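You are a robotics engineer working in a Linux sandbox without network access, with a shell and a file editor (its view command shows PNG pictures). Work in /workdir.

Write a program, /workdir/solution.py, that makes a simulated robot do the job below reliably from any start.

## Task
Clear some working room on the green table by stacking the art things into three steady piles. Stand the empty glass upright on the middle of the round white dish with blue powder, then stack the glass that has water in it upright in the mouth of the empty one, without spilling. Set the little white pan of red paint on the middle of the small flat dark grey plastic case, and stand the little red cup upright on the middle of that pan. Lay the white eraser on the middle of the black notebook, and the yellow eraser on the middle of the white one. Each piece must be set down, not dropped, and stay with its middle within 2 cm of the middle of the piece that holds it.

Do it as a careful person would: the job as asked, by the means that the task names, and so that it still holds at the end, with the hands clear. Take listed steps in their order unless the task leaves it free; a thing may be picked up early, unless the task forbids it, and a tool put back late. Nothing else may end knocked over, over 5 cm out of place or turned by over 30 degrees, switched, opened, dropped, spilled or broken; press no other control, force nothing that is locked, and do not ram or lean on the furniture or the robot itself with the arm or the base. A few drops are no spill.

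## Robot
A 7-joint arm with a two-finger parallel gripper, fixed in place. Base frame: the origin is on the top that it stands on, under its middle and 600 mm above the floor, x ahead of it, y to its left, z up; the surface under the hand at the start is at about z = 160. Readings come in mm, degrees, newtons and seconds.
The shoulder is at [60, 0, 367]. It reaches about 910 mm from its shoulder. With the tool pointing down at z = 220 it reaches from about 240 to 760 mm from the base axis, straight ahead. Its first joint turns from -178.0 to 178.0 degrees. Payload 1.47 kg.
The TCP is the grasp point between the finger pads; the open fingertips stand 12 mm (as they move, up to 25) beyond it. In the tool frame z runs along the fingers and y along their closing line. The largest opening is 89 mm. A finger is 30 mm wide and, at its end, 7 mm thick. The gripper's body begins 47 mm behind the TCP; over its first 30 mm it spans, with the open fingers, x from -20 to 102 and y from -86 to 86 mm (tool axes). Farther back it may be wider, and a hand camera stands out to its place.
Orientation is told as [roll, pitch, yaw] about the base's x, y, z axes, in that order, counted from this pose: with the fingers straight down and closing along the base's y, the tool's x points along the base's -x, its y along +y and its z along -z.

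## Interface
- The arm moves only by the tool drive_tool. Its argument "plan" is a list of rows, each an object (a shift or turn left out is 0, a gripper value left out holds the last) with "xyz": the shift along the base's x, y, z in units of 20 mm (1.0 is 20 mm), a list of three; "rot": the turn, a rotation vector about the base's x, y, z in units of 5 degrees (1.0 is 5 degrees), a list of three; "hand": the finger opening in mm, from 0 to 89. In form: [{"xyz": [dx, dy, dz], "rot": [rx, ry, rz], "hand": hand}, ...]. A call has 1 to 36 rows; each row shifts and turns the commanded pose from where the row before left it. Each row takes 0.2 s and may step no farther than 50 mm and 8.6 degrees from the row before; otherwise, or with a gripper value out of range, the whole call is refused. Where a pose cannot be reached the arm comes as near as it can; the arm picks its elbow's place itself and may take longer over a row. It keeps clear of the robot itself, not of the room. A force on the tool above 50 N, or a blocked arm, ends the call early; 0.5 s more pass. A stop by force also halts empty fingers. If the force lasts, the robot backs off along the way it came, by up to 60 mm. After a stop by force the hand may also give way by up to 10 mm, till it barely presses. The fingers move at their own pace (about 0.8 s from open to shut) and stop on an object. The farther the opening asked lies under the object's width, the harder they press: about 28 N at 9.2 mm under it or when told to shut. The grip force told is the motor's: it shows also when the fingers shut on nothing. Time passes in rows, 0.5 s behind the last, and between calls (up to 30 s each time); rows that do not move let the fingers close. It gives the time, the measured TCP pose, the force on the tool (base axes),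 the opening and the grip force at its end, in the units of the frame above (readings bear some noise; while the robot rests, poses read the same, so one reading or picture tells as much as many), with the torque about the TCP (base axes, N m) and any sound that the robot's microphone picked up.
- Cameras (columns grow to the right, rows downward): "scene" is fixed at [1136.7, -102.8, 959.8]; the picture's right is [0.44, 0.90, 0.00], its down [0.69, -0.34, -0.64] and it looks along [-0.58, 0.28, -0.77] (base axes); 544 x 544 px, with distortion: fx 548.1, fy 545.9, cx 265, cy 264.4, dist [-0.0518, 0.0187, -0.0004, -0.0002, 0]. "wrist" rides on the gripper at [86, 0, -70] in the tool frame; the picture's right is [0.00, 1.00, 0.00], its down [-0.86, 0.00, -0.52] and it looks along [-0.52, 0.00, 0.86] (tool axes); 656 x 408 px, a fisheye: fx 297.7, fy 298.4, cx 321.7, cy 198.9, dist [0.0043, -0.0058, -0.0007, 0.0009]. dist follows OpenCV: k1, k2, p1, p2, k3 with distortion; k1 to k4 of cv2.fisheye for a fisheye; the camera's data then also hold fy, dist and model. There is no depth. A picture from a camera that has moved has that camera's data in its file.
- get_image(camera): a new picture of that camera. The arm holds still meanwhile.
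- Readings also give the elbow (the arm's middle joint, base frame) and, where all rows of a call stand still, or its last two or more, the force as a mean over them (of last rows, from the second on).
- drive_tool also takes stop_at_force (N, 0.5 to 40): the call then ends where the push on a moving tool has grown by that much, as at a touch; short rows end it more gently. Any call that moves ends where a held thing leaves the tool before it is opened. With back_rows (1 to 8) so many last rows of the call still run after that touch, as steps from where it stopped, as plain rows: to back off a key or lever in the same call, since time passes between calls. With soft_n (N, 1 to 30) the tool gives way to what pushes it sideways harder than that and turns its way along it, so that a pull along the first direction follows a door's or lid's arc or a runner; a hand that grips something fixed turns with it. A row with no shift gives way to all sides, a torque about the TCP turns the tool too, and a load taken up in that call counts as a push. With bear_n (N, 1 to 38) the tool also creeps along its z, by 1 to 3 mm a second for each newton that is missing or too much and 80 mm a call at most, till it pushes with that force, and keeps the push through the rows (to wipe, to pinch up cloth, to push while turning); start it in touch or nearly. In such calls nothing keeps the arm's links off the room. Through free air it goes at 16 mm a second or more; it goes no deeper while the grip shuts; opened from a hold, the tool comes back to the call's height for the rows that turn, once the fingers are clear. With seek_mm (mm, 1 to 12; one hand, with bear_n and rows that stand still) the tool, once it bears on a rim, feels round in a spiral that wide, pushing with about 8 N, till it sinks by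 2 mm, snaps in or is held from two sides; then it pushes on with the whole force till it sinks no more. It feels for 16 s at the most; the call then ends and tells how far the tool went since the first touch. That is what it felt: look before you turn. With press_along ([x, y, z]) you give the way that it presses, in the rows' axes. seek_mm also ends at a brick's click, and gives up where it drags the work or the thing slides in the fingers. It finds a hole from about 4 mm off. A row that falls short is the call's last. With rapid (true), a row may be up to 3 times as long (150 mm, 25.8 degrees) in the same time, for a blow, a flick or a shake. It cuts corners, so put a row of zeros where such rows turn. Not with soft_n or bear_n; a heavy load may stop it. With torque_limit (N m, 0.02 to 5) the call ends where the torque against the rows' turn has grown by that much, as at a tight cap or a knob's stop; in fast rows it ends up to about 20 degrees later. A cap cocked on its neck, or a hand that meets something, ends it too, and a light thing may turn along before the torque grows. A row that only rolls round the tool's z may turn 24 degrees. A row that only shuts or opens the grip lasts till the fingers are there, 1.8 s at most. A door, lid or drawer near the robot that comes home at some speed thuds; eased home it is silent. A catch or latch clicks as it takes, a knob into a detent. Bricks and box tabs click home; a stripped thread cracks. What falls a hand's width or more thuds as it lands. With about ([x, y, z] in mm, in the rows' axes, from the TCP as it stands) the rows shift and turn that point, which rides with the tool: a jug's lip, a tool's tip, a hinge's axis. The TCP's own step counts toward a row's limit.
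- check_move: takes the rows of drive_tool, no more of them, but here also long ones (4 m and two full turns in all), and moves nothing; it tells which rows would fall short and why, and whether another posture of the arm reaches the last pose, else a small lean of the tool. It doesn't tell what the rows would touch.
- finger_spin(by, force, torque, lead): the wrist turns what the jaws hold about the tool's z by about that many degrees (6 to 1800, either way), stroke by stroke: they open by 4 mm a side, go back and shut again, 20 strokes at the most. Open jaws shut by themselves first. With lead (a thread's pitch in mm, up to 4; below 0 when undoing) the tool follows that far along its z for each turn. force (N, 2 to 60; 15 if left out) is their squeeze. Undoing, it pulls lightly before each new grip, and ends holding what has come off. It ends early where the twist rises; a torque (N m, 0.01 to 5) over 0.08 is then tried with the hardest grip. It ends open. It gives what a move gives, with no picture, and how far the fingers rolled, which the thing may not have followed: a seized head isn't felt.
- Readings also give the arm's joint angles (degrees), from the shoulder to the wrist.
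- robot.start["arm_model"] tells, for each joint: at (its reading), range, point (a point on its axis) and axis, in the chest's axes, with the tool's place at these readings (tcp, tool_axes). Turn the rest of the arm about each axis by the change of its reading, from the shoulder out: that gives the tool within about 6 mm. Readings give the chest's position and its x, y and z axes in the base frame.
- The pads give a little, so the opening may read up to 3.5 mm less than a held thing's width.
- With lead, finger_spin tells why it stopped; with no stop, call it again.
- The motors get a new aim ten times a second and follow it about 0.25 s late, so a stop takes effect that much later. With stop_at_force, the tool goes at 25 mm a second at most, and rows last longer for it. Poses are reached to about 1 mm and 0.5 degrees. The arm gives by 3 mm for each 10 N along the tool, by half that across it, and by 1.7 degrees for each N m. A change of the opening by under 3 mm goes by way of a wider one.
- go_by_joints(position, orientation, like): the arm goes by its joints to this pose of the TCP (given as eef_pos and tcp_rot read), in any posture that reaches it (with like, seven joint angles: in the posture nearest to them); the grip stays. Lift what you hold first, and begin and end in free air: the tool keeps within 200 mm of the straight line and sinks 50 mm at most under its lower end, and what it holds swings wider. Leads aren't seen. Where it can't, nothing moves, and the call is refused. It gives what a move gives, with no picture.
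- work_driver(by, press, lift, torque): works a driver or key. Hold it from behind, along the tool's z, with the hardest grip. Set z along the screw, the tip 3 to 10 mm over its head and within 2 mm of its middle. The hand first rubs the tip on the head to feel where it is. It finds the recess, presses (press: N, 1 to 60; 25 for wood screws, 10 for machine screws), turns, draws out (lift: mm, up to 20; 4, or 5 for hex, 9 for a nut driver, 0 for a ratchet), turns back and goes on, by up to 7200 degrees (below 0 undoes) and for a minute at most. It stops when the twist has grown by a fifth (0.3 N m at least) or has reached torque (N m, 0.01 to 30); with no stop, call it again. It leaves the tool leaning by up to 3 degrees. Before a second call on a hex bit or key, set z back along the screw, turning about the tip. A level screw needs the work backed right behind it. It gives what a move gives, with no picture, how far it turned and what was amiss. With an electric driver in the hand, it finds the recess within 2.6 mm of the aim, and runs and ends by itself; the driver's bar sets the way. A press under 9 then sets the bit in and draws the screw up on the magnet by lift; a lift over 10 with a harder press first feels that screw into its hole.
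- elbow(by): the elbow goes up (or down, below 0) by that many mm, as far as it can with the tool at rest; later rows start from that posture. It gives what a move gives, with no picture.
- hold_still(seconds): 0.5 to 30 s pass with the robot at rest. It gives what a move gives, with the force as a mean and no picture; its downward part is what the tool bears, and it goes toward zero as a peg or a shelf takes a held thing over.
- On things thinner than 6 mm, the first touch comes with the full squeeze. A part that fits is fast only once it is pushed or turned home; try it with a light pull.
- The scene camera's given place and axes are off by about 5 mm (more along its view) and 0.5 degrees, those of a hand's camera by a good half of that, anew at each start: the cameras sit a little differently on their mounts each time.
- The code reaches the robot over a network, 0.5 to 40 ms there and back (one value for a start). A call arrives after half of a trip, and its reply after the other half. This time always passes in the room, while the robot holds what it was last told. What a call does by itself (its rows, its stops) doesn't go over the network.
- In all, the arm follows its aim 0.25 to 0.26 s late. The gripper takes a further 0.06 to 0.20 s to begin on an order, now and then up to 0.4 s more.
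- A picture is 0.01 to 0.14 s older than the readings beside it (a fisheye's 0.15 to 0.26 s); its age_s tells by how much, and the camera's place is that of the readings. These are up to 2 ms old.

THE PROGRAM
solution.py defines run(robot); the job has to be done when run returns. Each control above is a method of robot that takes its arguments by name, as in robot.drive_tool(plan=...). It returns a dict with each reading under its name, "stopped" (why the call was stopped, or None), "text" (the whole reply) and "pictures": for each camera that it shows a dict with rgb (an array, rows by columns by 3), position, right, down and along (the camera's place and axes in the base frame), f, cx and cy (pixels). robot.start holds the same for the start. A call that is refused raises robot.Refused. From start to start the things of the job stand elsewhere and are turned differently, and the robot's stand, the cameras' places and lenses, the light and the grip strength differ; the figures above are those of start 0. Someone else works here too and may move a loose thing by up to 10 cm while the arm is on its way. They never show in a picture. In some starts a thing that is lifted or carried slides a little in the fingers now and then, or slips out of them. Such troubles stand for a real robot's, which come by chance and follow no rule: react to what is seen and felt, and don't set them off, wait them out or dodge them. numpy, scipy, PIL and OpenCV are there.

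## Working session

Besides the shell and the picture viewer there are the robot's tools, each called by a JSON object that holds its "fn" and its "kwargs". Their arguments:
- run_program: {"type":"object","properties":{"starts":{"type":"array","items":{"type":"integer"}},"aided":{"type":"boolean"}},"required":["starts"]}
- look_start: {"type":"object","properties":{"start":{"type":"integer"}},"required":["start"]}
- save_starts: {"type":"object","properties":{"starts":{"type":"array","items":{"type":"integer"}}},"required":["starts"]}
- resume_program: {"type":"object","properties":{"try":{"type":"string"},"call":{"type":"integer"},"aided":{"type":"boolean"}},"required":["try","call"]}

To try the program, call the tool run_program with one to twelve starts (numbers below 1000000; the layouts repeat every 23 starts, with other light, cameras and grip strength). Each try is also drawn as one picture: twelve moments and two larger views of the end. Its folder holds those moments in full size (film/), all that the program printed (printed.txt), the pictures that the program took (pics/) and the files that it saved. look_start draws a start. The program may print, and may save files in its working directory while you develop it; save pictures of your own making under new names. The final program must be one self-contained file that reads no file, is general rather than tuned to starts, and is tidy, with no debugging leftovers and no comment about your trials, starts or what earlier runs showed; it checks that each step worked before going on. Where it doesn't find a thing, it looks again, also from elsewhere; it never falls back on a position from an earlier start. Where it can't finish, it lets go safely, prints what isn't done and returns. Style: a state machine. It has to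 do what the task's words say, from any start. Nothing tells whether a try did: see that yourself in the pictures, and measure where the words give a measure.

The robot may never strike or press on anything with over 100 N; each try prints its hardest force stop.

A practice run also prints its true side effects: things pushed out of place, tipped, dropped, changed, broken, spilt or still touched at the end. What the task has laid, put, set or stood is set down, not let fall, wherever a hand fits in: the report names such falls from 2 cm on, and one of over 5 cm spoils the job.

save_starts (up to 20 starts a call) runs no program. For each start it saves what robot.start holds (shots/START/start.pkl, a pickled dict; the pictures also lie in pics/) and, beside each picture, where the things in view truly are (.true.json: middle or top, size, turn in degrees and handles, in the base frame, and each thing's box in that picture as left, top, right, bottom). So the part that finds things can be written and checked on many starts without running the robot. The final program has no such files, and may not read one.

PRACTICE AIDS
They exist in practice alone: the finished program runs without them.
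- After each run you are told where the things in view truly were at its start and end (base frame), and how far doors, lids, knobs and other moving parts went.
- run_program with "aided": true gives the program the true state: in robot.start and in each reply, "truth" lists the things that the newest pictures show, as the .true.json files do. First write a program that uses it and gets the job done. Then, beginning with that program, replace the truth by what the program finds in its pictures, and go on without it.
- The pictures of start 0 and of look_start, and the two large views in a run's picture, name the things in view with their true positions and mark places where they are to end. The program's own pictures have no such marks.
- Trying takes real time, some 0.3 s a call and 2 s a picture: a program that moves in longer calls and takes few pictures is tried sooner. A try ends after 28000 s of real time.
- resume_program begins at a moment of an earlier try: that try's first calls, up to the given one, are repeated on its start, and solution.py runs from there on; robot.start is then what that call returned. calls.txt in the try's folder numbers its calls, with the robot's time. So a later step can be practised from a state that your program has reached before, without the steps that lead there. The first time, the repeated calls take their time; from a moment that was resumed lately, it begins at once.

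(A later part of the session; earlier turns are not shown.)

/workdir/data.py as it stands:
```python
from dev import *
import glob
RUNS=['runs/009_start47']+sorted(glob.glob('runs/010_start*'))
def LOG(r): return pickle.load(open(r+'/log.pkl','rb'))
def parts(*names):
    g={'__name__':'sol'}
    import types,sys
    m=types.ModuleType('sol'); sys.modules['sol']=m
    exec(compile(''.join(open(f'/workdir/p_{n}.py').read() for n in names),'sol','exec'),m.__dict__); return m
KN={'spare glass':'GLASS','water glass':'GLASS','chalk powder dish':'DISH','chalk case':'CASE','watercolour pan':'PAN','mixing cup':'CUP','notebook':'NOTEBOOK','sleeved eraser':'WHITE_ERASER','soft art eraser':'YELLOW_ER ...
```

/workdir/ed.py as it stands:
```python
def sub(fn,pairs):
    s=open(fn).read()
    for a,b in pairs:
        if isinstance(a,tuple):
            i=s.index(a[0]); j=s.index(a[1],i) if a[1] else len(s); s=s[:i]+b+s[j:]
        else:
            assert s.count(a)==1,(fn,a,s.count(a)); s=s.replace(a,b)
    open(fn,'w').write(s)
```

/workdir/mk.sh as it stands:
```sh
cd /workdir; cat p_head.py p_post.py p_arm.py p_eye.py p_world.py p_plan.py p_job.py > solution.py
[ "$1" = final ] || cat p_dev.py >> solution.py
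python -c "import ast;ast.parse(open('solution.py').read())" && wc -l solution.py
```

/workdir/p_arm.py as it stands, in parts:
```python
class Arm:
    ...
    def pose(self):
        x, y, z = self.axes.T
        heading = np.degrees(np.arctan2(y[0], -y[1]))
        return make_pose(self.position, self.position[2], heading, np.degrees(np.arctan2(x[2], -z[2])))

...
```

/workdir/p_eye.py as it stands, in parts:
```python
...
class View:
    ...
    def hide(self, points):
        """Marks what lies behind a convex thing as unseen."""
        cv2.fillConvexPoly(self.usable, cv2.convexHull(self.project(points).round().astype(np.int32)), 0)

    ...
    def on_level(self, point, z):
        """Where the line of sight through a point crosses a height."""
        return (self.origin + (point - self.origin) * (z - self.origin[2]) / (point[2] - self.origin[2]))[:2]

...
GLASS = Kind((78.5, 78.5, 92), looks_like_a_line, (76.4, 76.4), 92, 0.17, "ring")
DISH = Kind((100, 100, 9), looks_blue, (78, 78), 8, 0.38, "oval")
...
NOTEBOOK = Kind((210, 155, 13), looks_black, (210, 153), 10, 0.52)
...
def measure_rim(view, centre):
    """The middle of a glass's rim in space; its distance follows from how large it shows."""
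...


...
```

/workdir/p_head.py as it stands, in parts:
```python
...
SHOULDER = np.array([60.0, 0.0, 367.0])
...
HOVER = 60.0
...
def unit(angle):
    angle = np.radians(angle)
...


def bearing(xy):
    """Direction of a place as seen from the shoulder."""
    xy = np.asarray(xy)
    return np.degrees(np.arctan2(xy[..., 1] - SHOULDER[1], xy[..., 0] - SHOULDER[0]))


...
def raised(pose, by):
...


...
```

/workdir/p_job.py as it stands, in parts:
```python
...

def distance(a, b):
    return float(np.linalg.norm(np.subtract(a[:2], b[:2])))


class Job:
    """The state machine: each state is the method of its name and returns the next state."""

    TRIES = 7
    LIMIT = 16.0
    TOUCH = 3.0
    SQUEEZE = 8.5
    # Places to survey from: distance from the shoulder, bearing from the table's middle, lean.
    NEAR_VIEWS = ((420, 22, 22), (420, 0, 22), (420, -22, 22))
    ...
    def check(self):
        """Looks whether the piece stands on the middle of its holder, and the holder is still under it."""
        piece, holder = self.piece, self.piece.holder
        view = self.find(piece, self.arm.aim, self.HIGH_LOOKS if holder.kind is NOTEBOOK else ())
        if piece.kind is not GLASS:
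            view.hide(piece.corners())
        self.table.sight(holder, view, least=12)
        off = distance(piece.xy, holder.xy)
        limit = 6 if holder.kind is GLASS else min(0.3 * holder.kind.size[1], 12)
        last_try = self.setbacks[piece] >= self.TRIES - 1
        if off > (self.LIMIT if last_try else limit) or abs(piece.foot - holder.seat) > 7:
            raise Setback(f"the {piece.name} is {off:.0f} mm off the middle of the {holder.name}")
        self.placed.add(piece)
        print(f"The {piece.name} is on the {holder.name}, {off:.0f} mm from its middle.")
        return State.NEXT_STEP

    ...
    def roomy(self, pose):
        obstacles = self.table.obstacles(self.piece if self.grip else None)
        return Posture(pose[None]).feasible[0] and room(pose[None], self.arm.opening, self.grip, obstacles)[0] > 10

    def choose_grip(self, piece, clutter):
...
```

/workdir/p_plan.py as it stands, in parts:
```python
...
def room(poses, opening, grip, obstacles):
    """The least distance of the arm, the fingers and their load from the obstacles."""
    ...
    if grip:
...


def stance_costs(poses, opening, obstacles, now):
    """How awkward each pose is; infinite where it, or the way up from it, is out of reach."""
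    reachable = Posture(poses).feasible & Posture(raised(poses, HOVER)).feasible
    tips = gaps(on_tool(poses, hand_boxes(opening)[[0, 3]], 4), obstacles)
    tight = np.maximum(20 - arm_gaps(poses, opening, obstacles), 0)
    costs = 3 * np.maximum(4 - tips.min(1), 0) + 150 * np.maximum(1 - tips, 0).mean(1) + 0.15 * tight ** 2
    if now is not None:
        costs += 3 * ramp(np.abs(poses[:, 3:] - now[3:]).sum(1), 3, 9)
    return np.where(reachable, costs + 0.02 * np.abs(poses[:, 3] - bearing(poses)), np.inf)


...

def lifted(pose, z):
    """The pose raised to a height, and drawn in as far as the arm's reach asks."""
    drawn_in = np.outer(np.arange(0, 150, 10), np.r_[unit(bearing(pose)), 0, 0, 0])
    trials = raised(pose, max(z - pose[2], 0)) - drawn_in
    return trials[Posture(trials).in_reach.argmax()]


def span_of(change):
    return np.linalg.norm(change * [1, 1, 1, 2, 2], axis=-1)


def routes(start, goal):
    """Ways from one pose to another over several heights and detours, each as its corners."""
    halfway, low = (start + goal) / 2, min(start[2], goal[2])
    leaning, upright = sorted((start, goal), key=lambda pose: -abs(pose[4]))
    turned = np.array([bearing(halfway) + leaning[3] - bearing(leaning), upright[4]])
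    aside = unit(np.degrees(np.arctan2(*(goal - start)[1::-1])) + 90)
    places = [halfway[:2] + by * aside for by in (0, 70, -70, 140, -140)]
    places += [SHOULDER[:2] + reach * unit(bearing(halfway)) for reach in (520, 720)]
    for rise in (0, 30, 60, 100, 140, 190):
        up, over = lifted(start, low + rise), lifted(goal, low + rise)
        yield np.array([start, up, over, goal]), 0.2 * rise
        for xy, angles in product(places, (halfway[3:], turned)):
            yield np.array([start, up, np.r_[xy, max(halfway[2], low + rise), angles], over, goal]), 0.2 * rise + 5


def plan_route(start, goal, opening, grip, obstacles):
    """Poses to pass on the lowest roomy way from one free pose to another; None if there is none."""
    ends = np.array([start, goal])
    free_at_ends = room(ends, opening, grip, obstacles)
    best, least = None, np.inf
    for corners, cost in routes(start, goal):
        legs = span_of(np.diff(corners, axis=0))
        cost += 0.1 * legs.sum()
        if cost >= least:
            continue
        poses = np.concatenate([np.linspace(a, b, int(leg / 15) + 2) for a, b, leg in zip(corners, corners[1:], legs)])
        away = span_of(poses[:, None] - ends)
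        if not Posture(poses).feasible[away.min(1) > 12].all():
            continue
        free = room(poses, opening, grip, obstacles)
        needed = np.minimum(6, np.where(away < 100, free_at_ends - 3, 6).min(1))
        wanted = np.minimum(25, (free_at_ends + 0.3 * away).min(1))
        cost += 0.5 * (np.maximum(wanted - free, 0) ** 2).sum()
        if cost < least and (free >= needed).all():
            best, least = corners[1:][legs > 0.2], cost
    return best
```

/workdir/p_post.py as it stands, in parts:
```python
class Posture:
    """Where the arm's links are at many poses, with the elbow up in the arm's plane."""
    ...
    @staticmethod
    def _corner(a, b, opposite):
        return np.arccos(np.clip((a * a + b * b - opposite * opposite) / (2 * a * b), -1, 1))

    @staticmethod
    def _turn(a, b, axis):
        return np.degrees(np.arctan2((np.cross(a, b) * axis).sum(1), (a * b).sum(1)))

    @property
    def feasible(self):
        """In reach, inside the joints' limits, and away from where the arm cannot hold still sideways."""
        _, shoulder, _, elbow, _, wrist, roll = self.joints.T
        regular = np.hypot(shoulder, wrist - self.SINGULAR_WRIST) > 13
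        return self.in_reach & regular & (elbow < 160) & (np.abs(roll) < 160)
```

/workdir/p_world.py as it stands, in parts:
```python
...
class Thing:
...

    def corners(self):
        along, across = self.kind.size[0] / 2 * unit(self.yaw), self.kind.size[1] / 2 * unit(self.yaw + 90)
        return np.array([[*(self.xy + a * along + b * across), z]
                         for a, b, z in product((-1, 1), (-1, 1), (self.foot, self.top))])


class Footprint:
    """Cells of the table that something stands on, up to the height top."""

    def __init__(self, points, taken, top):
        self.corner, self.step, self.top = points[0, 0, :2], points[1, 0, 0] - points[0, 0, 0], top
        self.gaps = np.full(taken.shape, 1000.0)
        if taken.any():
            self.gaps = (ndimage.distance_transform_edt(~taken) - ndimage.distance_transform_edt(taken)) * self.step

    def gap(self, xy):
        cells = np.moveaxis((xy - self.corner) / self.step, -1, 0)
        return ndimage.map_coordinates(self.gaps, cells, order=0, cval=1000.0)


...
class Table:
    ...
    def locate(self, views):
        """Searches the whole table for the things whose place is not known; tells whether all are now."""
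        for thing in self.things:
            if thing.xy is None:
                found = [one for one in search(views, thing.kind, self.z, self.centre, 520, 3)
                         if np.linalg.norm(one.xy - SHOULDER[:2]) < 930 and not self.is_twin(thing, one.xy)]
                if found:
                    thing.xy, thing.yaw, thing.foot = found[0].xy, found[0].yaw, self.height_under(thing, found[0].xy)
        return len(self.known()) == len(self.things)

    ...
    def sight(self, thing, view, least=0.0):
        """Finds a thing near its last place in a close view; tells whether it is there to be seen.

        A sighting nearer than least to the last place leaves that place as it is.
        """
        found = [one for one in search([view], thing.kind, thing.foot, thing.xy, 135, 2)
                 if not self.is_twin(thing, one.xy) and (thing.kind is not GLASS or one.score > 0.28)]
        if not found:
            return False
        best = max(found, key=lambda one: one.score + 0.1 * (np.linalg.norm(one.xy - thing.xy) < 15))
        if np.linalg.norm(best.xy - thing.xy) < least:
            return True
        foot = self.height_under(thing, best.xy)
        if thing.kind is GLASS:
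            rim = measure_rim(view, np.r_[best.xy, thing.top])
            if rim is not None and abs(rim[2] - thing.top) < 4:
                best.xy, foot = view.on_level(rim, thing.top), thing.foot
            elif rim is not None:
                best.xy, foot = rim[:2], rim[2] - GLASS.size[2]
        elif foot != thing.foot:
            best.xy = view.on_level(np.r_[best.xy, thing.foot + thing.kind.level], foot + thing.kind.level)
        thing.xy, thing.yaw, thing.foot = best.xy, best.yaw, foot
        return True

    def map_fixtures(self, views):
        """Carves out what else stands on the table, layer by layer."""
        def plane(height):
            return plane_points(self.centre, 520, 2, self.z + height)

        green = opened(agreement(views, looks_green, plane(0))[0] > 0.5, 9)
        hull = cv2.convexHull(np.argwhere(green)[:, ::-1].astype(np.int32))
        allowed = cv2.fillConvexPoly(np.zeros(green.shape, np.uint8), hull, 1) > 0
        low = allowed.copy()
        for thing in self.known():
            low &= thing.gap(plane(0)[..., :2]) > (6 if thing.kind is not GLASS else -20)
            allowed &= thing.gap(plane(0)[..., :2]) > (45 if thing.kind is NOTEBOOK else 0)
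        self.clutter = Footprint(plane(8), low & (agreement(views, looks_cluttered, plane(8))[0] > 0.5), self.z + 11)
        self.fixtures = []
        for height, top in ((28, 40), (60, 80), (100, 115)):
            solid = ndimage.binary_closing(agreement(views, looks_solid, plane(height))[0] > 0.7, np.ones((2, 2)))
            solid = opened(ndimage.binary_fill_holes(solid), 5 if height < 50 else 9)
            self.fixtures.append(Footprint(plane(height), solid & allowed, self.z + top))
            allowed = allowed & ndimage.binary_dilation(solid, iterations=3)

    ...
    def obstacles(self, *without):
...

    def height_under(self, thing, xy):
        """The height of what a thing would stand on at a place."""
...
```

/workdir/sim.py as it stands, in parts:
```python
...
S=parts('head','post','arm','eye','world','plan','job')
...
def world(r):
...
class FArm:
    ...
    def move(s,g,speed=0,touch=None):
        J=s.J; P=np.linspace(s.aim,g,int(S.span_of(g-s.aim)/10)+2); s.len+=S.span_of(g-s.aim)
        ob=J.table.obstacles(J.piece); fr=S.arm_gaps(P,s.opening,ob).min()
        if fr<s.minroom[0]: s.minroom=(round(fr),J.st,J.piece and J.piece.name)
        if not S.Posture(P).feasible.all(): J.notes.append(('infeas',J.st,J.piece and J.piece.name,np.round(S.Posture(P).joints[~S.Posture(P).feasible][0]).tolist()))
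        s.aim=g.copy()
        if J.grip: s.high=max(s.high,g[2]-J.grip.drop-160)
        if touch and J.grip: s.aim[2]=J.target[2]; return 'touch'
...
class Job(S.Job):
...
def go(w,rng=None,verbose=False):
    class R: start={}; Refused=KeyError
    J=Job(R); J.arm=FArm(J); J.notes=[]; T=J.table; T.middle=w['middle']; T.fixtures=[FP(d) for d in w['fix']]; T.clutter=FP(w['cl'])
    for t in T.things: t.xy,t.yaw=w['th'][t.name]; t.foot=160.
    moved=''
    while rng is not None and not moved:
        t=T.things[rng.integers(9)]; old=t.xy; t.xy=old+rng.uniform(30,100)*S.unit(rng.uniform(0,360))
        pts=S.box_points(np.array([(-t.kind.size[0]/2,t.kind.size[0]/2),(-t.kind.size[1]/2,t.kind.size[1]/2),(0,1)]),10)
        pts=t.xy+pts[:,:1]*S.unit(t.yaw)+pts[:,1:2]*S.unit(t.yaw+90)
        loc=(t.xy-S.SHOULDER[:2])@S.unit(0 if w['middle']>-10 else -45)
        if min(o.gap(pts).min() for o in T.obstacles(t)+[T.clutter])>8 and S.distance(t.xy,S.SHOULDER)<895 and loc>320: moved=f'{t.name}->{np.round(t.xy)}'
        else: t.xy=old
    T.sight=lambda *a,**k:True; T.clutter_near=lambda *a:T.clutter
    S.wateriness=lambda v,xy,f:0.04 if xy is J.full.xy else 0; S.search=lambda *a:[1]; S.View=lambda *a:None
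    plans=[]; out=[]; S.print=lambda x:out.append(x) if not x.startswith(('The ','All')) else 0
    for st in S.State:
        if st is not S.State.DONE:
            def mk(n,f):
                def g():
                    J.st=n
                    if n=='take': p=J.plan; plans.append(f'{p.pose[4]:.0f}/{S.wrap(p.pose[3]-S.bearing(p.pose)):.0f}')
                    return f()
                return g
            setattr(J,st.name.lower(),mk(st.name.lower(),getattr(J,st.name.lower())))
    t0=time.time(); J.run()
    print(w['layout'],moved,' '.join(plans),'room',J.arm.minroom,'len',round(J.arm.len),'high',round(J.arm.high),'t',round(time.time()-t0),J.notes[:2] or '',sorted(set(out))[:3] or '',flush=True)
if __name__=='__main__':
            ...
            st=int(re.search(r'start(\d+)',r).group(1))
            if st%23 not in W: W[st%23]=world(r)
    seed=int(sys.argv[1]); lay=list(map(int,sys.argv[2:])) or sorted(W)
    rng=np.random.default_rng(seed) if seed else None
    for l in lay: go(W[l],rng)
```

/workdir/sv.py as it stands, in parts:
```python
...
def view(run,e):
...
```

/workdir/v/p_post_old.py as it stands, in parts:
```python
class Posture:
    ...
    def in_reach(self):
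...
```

View /workdir/v/a.png

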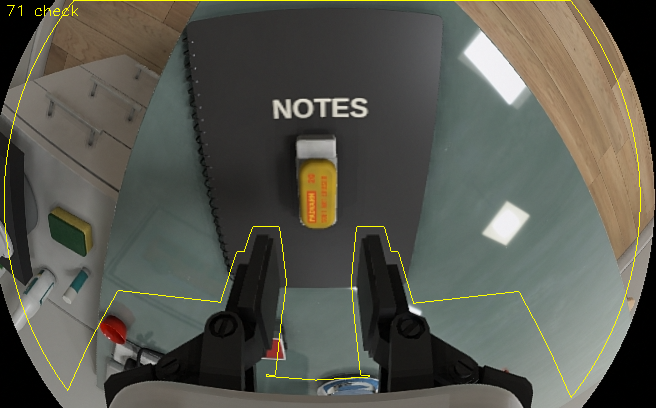

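```bash
cd /workdir && cat > t.py <<'EOF'
from ed import sub
sub('p_post.py',[(('    @property\n    def feasible',None),'''    @property
    def feasible(self):
        """In reach and inside the joints' limits."""
        return self.in_reach & (self.joints[:, 3] < 160) & (np.abs(self.joints[:, 6]) < 160)

    @property
    def shakiness(self):
        """By how many degrees the arm is inside the zone where it cannot hold still sideways."""
        return np.maximum(13 - np.hypot(self.joints[:, 1], self.joints[:, 5] - self.SINGULAR_WRIST), 0)

''')])
sub('p_world.py',[
('one.score + 0.1 * (np.linalg.norm(one.xy - thing.xy) < 15))','one.score + 0.2 * (distance(one.xy, thing.xy) < 15))'),
(('        if np.linalg.norm(best.xy - thing.xy) < least:','    def map_fixtures'),'''        moved = distance(best.xy, thing.xy)
        if moved < least:
            return True
        foot = self.height_under(thing, best.xy) if moved > 12 else thing.foot
        seen = np.r_[best.xy, thing.foot + thing.kind.level]
        rim = measure_rim(view, seen) if thing.kind is GLASS else None
        if rim is not None:
            seen = rim
            if abs(rim[2] - GLASS.level - foot) > 10:
                foot = rim[2] - GLASS.level
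        thing.xy, thing.yaw, thing.foot = view.on_level(seen, foot + thing.kind.level), best.yaw, foot
        return True

'''),
('np.linalg.norm(one.xy - SHOULDER[:2]) < 930','distance(one.xy, SHOULDER) < 930'),
])
sub('p_head.py',[('def bearing(xy):','''def distance(a, b):
    """Level distance between two places."""
    return float(np.linalg.norm(np.subtract(a[:2], b[:2])))


def bearing(xy):''')])
sub('p_plan.py',[
('''    reachable = Posture(poses).feasible & Posture(raised(poses, HOVER)).feasible
''','''    low, high = Posture(poses), Posture(raised(poses, HOVER))
'''),
('''    if now is not None:
        costs += 3 * ramp''','''    costs += 4 * np.maximum(low.shakiness, high.shakiness) ** 2
    if now is not None:
        costs += 3 * ramp'''),
('np.where(reachable, costs','np.where(low.feasible & high.feasible, costs'),
(('def lifted(pose, z):','def span_of'),'''def lifted(pose, z, out=0):
    """The pose raised to a height and moved out from the shoulder, or as far in as the arm's reach asks."""
    shifts = np.outer(out - np.arange(0, 150, 10), np.r_[unit(bearing(pose)), 0, 0, 0])
    trials = raised(pose, max(z - pose[2], 0)) + shifts
    return trials[Posture(trials).in_reach.argmax()]


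'''),
(('    for rise in (0, 30, 60, 100, 140, 190):','def plan_route'),'''    for rise in (0, 30, 60, 100, 140, 190):
        up, over = lifted(start, low + rise), lifted(goal, low + rise)
        yield np.array([start, up, over, goal]), 0.2 * rise
        for xy, angles in product(places, (halfway[3:], turned)):
            yield np.array([start, up, np.r_[xy, max(halfway[2], low + rise), angles], over, goal]), 0.2 * rise + 5
    for rise, first, last in product((30, 100, 140, 190), (0, 70, -70, -140), (0, 70, -70, -140)):
        corners = [start, lifted(start, low + rise, first), lifted(goal, low + rise, last), goal]
        yield np.array(corners), 0.2 * rise + 10


'''),
('''        away = span_of(poses[:, None] - ends)
        if not Posture(poses).feasible[away.min(1) > 12].all():
            continue
''','''        away, arm = span_of(poses[:, None] - ends), Posture(poses)
        cost += 2 * (arm.shakiness[away.min(1) > 12] ** 2).sum()
        if cost >= least or not arm.feasible[away.min(1) > 12].all():
            continue
'''),
])
sub('p_job.py',[
(('def distance(a, b):','class Job'),''),
('''        if piece.kind is not GLASS:
            view.hide(piece.corners())
        self.table.sight(holder, view, least=12)
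''','''        # A smaller holder is hidden under the piece; the height of the touch has shown that it is there.
        if holder.kind in (DISH, NOTEBOOK):
            self.table.sight(holder, view, least=12)
'''),
('''        obstacles = self.table.obstacles(self.piece if self.grip else None)
        return Posture(pose[None]).feasible[0] and room(pose[None], self.arm.opening, self.grip, obstacles)[0] > 10
''','''        arm, obstacles = Posture(pose[None]), self.table.obstacles(self.piece if self.grip else None)
        free = room(pose[None], self.arm.opening, self.grip, obstacles)
        return bool(arm.feasible & (arm.shakiness == 0) & (free > 10))
'''),
])
sub('p_world.py',[(('    def corners(self):','\nclass Footprint'),'')])
sub('sim.py',[("        s.aim=g.copy()\n","        s.shaky=max(getattr(s,'shaky',(0,)),(round(S.Posture(P).shakiness.max(),1),J.st,J.piece and J.piece.name or ''))\n        s.aim=g.copy()\n"),("'len',round(J.arm.len)","'shaky',J.arm.shaky,'len',round(J.arm.len)"),
("if st%23 not in W: W[st%23]=world(r)","W[st%23]=r"),("go(W[l],rng)","go(world(W[l]),rng)")])
EOF
python t.py && sh mk.sh && sed -n 18,34p p_world.py && (OMP_NUM_THREADS=1 python sim.py 0 14 11 13 & OMP_NUM_THREADS=1 python sim.py 0 1 2 15; wait)
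```

```text
1318 solution.py
        """The height at which the next piece of a pile stands on it."""
        return self.top - (NEST_DEPTH if self.kind is GLASS else 0)

    def gap(self, xy):
        return outline_gap(xy - self.xy, self.yaw, self.kind.size, self.kind.shape)


class Footprint:
    """Cells of the table that something stands on, up to the height top."""

    def __init__(self, points, taken, top):
        self.corner, self.step, self.top = points[0, 0, :2], points[1, 0, 0] - points[0, 0, 0], top
        self.gaps = np.full(taken.shape, 1000.0)
        if taken.any():
            self.gaps = (ndimage.distance_transform_edt(~taken) - ndimage.distance_transform_edt(taken)) * self.step

    def gap(self, xy):
14  50/0 50/0 0/2 0/-56 30/-104 0/-41 room (12, 'set_down', 'white eraser') shaky (np.float64(0.0), 'tell_glasses', 'empty glass') len 6356 high 168 t 13  
1  50/0 50/0 30/-143 -30/-8 15/-22 30/-97 room (12, 'set_down', 'yellow eraser') shaky (np.float64(0.0), 'tell_glasses', 'empty glass') len 7201 high 168 t 26  Traceback (most recent call last):
  File "/workdir/sim.py", line 73, in <module>
    for l in lay: go(world(W[l]),rng)
                     ~~~~~^^^^^^
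  File "/workdir/sim.py", line 11, in world
    J=S.Job(R); pics=[e[1] for e in E]; me=S.find_mount_error(pics); V=[S.View(p,89,me) for p in pics]
                                           ~~~~~~~~~~~~~~~~~~^^^^^^
  File "sol", line 330, in find_mount_error
AttributeError: 'NoneType' object has no attribute 'colours'
Traceback (most recent call last):
  File "/workdir/sim.py", line 73, in <module>
    for l in lay: go(world(W[l]),rng)
                     ~~~~~^^^^^^
  File "/workdir/sim.py", line 11, in world
    J=S.Job(R); pics=[e[1] for e in E]; me=S.find_mount_error(pics); V=[S.View(p,89,me) for p in pics]
                                           ~~~~~~~~~~~~~~~~~~^^^^^^
  File "sol", line 330, in find_mount_error
AttributeError: 'NoneType' object has no attribute 'colours'
```

```bash
cd /workdir && cat > t.py <<'EOF'
from ed import sub
sub('sim.py',[("    for l in lay: go(world(W[l]),rng)","    for w in [world(W[l]) for l in lay]: go(w,rng)"),
("(round(S.Posture(P).shakiness.max(),1),","(float(round(S.Posture(P).shakiness.max(),1)),"),
("t=T.things[rng.integers(9)]","t=T.things[rng.choice([0,3,4]) if os.environ.get('GL') else rng.integers(9)]")])
EOF
python t.py; (OMP_NUM_THREADS=1 python sim.py 0 0 2 3 4 5 6 7 8 9 10 11 > o1.txt 2>&1 & OMP_NUM_THREADS=1 python sim.py 0 12 13 15 16 17 18 19 20 21 22 > o2.txt 2>&1; wait); cat o1.txt o2.txt | cut -c1-260
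```

```text
0  50/0 50/0 0/8 0/27 15/-17 0/-36 room (13, 'set_down', 'white eraser') shaky (0.0, 'tell_glasses', 'empty glass') len 6316 high 168 t 18  
2  50/0 50/-10 0/24 0/-19 0/-14 0/-34 room (8, 'take', 'glass of water') shaky (0.0, 'tell_glasses', 'empty glass') len 6040 high 168 t 21  
3  50/0 35/-5 0/-2 0/21 0/73 15/-93 room (9, 'set_down', 'empty glass') shaky (0.0, 'tell_glasses', 'empty glass') len 6538 high 168 t 31  
4  50/0 35/0 0/46 0/-22 0/74 0/-23 room (14, 'set_down', 'paint pan') shaky (0.0, 'tell_glasses', 'empty glass') len 6770 high 168 t 21  
5  50/0 50/0 0/33 0/-26 30/-104 0/-37 room (12, 'set_down', 'white eraser') shaky (0.0, 'tell_glasses', 'empty glass') len 6844 high 168 t 31  
6  50/0 50/0 0/0 0/54 0/67 0/-39 room (14, 'take', 'white eraser') shaky (0.0, 'tell_glasses', 'empty glass') len 7012 high 188 t 18  
7  50/0 50/0 0/-88 0/61 30/-21 -30/-13 room (12, 'set_down', 'yellow eraser') shaky (0.0, 'tell_glasses', 'empty glass') len 7378 high 168 t 27  
8  50/0 50/0 0/66 0/42 0/73 0/158 room (14, 'set_down', 'paint pan') shaky (0.0, 'tell_glasses', 'empty glass') len 6958 high 168 t 23  
9  50/0 50/0 0/4 0/67 0/-19 0/-37 room (14, 'set_down', 'paint pan') shaky (0.0, 'tell_glasses', 'empty glass') len 6557 high 168 t 15  
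10  50/0 50/0 0/28 0/11 0/74 0/49 room (14, 'set_down', 'paint pan') shaky (0.0, 'tell_glasses', 'empty glass') len 7029 high 168 t 23  
11  50/0 50/-10 0/36 0/6 0/67 15/-31 room (13, 'take', 'red cup') shaky (0.0, 'tell_glasses', 'empty glass') len 7005 high 168 t 25  
12  55/0 50/-10 0/-158 -15/106 0/157 0/-16 room (14, 'set_down', 'paint pan') shaky (0.0, 'tell_glasses', 'empty glass') len 7518 high 168 t 22  
13  50/0 50/0 0/76 -15/147 0/73 0/-31 room (14, 'set_down', 'paint pan') shaky (0.0, 'tell_glasses', 'empty glass') len 8191 high 168 t 26  
15  50/0 50/0 0/-21 0/-81 0/68 0/-35 room (14, 'set_down', 'paint pan') shaky (0.0, 'tell_glasses', 'empty glass') len 7247 high 168 t 26  
16  50/0 50/0 0/27 15/-5 0/73 0/55 room (14, 'set_down', 'paint pan') shaky (0.0, 'tell_glasses', 'empty glass') len 6056 high 168 t 24  
17  50/0 50/0 15/-1 0/-71 0/-22 0/-50 room (13, 'set_down', 'paint pan') shaky (0.0, 'tell_glasses', 'empty glass') len 6947 high 168 t 25  
18  50/0 50/0 0/29 15/3 0/-19 0/-22 room (14, 'carry', 'paint pan') shaky (0.0, 'tell_glasses', 'empty glass') len 6781 high 168 t 16  
19  50/0 50/0 0/88 0/-63 -15/75 0/58 room (13, 'set_down', 'white eraser') shaky (0.0, 'tell_glasses', 'empty glass') len 6474 high 168 t 23  
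20  50/0 50/0 0/4 0/-44 15/-88 15/70 room (8, 'take', 'white eraser') shaky (0.0, 'tell_glasses', 'empty glass') len 7401 high 168 t 27  
21  50/0 35/-5 0/-12 0/19 15/69 15/-31 room (4, 'take', 'glass of water') shaky (0.0, 'tell_glasses', 'empty glass') len 5988 high 151 t 17  
22  50/0 40/0 0/-33 0/11 0/-19 0/77 room (0, 'take', 'glass of water') shaky (0.0, 'tell_glasses', 'empty glass') len 6566 high 168 t 15  
```

```bash
cd /workdir && sh mk.sh && (GL=1 OMP_NUM_THREADS=1 python sim.py 5 14 11 3 4 21 22 2 12 0 > o1.txt 2>&1 & GL=1 OMP_NUM_THREADS=1 python sim.py 6 14 11 1 5 7 13 15 18 20 > o2.txt 2>&1; wait); cat o1.txt o2.txt | cut -c1-300
```

```text
1318 solution.py
14 empty glass->[617. 286.] 50/0 50/0 0/2 0/-56 30/-104 0/-41 room (12, 'set_down', 'white eraser') shaky (0.0, 'tell_glasses', 'empty glass') len 6401 high 168 t 19  
11 glass of water->[816. 142.] 50/0 35/-5 0/36 0/6 0/67 15/-31 room (6, 'take', 'glass of water') shaky (0.0, 'tell_glasses', 'empty glass') len 6813 high 168 t 23  
3 empty glass->[771. 416.] 50/0 35/-5 0/-2 0/21 0/73 15/-93 room (9, 'set_down', 'empty glass') shaky (0.0, 'tell_glasses', 'empty glass') len 6659 high 168 t 28  
4 empty glass->[647. 347.] 50/0 35/0 0/46 0/-22 0/74 0/-23 room (14, 'set_down', 'paint pan') shaky (0.0, 'tell_glasses', 'empty glass') len 6845 high 168 t 19  
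21 glass of water->[749. 145.] 50/0 45/-20 0/-12 0/19 15/69 15/-31 room (8, 'take', 'glass of water') shaky (0.0, 'tell_glasses', 'empty glass') len 5750 high 151 t 20  
22 glass of water->[857.  84.] 35/0 40/0 0/-33 0/11 0/-19 0/77 room (3, 'set_down', 'empty glass') shaky (0.0, 'tell_glasses', 'empty glass') len 6496 high 168 t 24  
2 glass of water->[ 869. -345.] 50/0 50/0 0/24 0/-19 0/-14 0/-34 room (14, 'set_down', 'paint pan') shaky (0.0, 'tell_glasses', 'empty glass') len 6081 high 168 t 19  
12 dish->[ 794. -285.] 55/0 50/-10 0/22 -15/91 0/-23 0/-16 room (14, 'set_down', 'paint pan') shaky (0.0, 'tell_glasses', 'empty glass') len 6689 high 168 t 20  
0 glass of water->[913. 117.] 50/0 50/10 0/8 0/27 15/-17 0/-36 room (13, 'set_down', 'white eraser') shaky (0.0, 'tell_glasses', 'empty glass') len 6119 high 168 t 14  
14 dish->[844. 305.] 40/0 50/0 0/2 0/-56 30/-104 0/-41 room (12, 'set_down', 'white eraser') shaky (0.0, 'tell_glasses', 'empty glass') len 6272 high 168 t 18  
11 glass of water->[882. 171.] 50/0 50/0 0/36 0/6 0/67 15/-31 room (13, 'take', 'red cup') shaky (0.0, 'tell_glasses', 'empty glass') len 6918 high 168 t 17  
1 dish->[765. 144.] 50/0 40/5 30/-143 0/-8 0/-22 30/-97 room (6, 'release', 'empty glass') shaky (0.0, 'tell_glasses', 'empty glass') len 6679 high 168 t 24  
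5 glass of water->[915. 109.] 50/0 50/0 0/33 0/-26 30/-104 0/-37 room (12, 'set_down', 'white eraser') shaky (0.0, 'tell_glasses', 'empty glass') len 6511 high 168 t 21  
7 dish->[799. 250.] 50/0 50/0 0/-88 0/61 30/-21 -30/-13 room (12, 'set_down', 'yellow eraser') shaky (0.0, 'tell_glasses', 'empty glass') len 7198 high 168 t 20  
13 empty glass->[653. 292.] 50/0 50/0 0/76 -15/147 0/73 0/-31 room (14, 'set_down', 'paint pan') shaky (0.0, 'tell_glasses', 'empty glass') len 8163 high 168 t 23  
15 dish->[785. 170.] 35/0 50/0 0/-21 0/-81 0/68 0/-35 room (8, 'set_down', 'empty glass') shaky (0.0, 'tell_glasses', 'empty glass') len 6976 high 168 t 25  
18 glass of water->[863.  20.] 50/0 45/20 0/29 15/3 0/-19 0/-22 room (14, 'carry', 'paint pan') shaky (0.0, 'tell_glasses', 'empty glass') len 6518 high 168 t 16  
20 empty glass->[690. 309.] 50/0 50/0 0/4 0/-44 15/-88 15/70 room (8, 'take', 'white eraser') shaky (0.0, 'tell_glasses', 'empty glass') len 7296 high 168 t 27  
```

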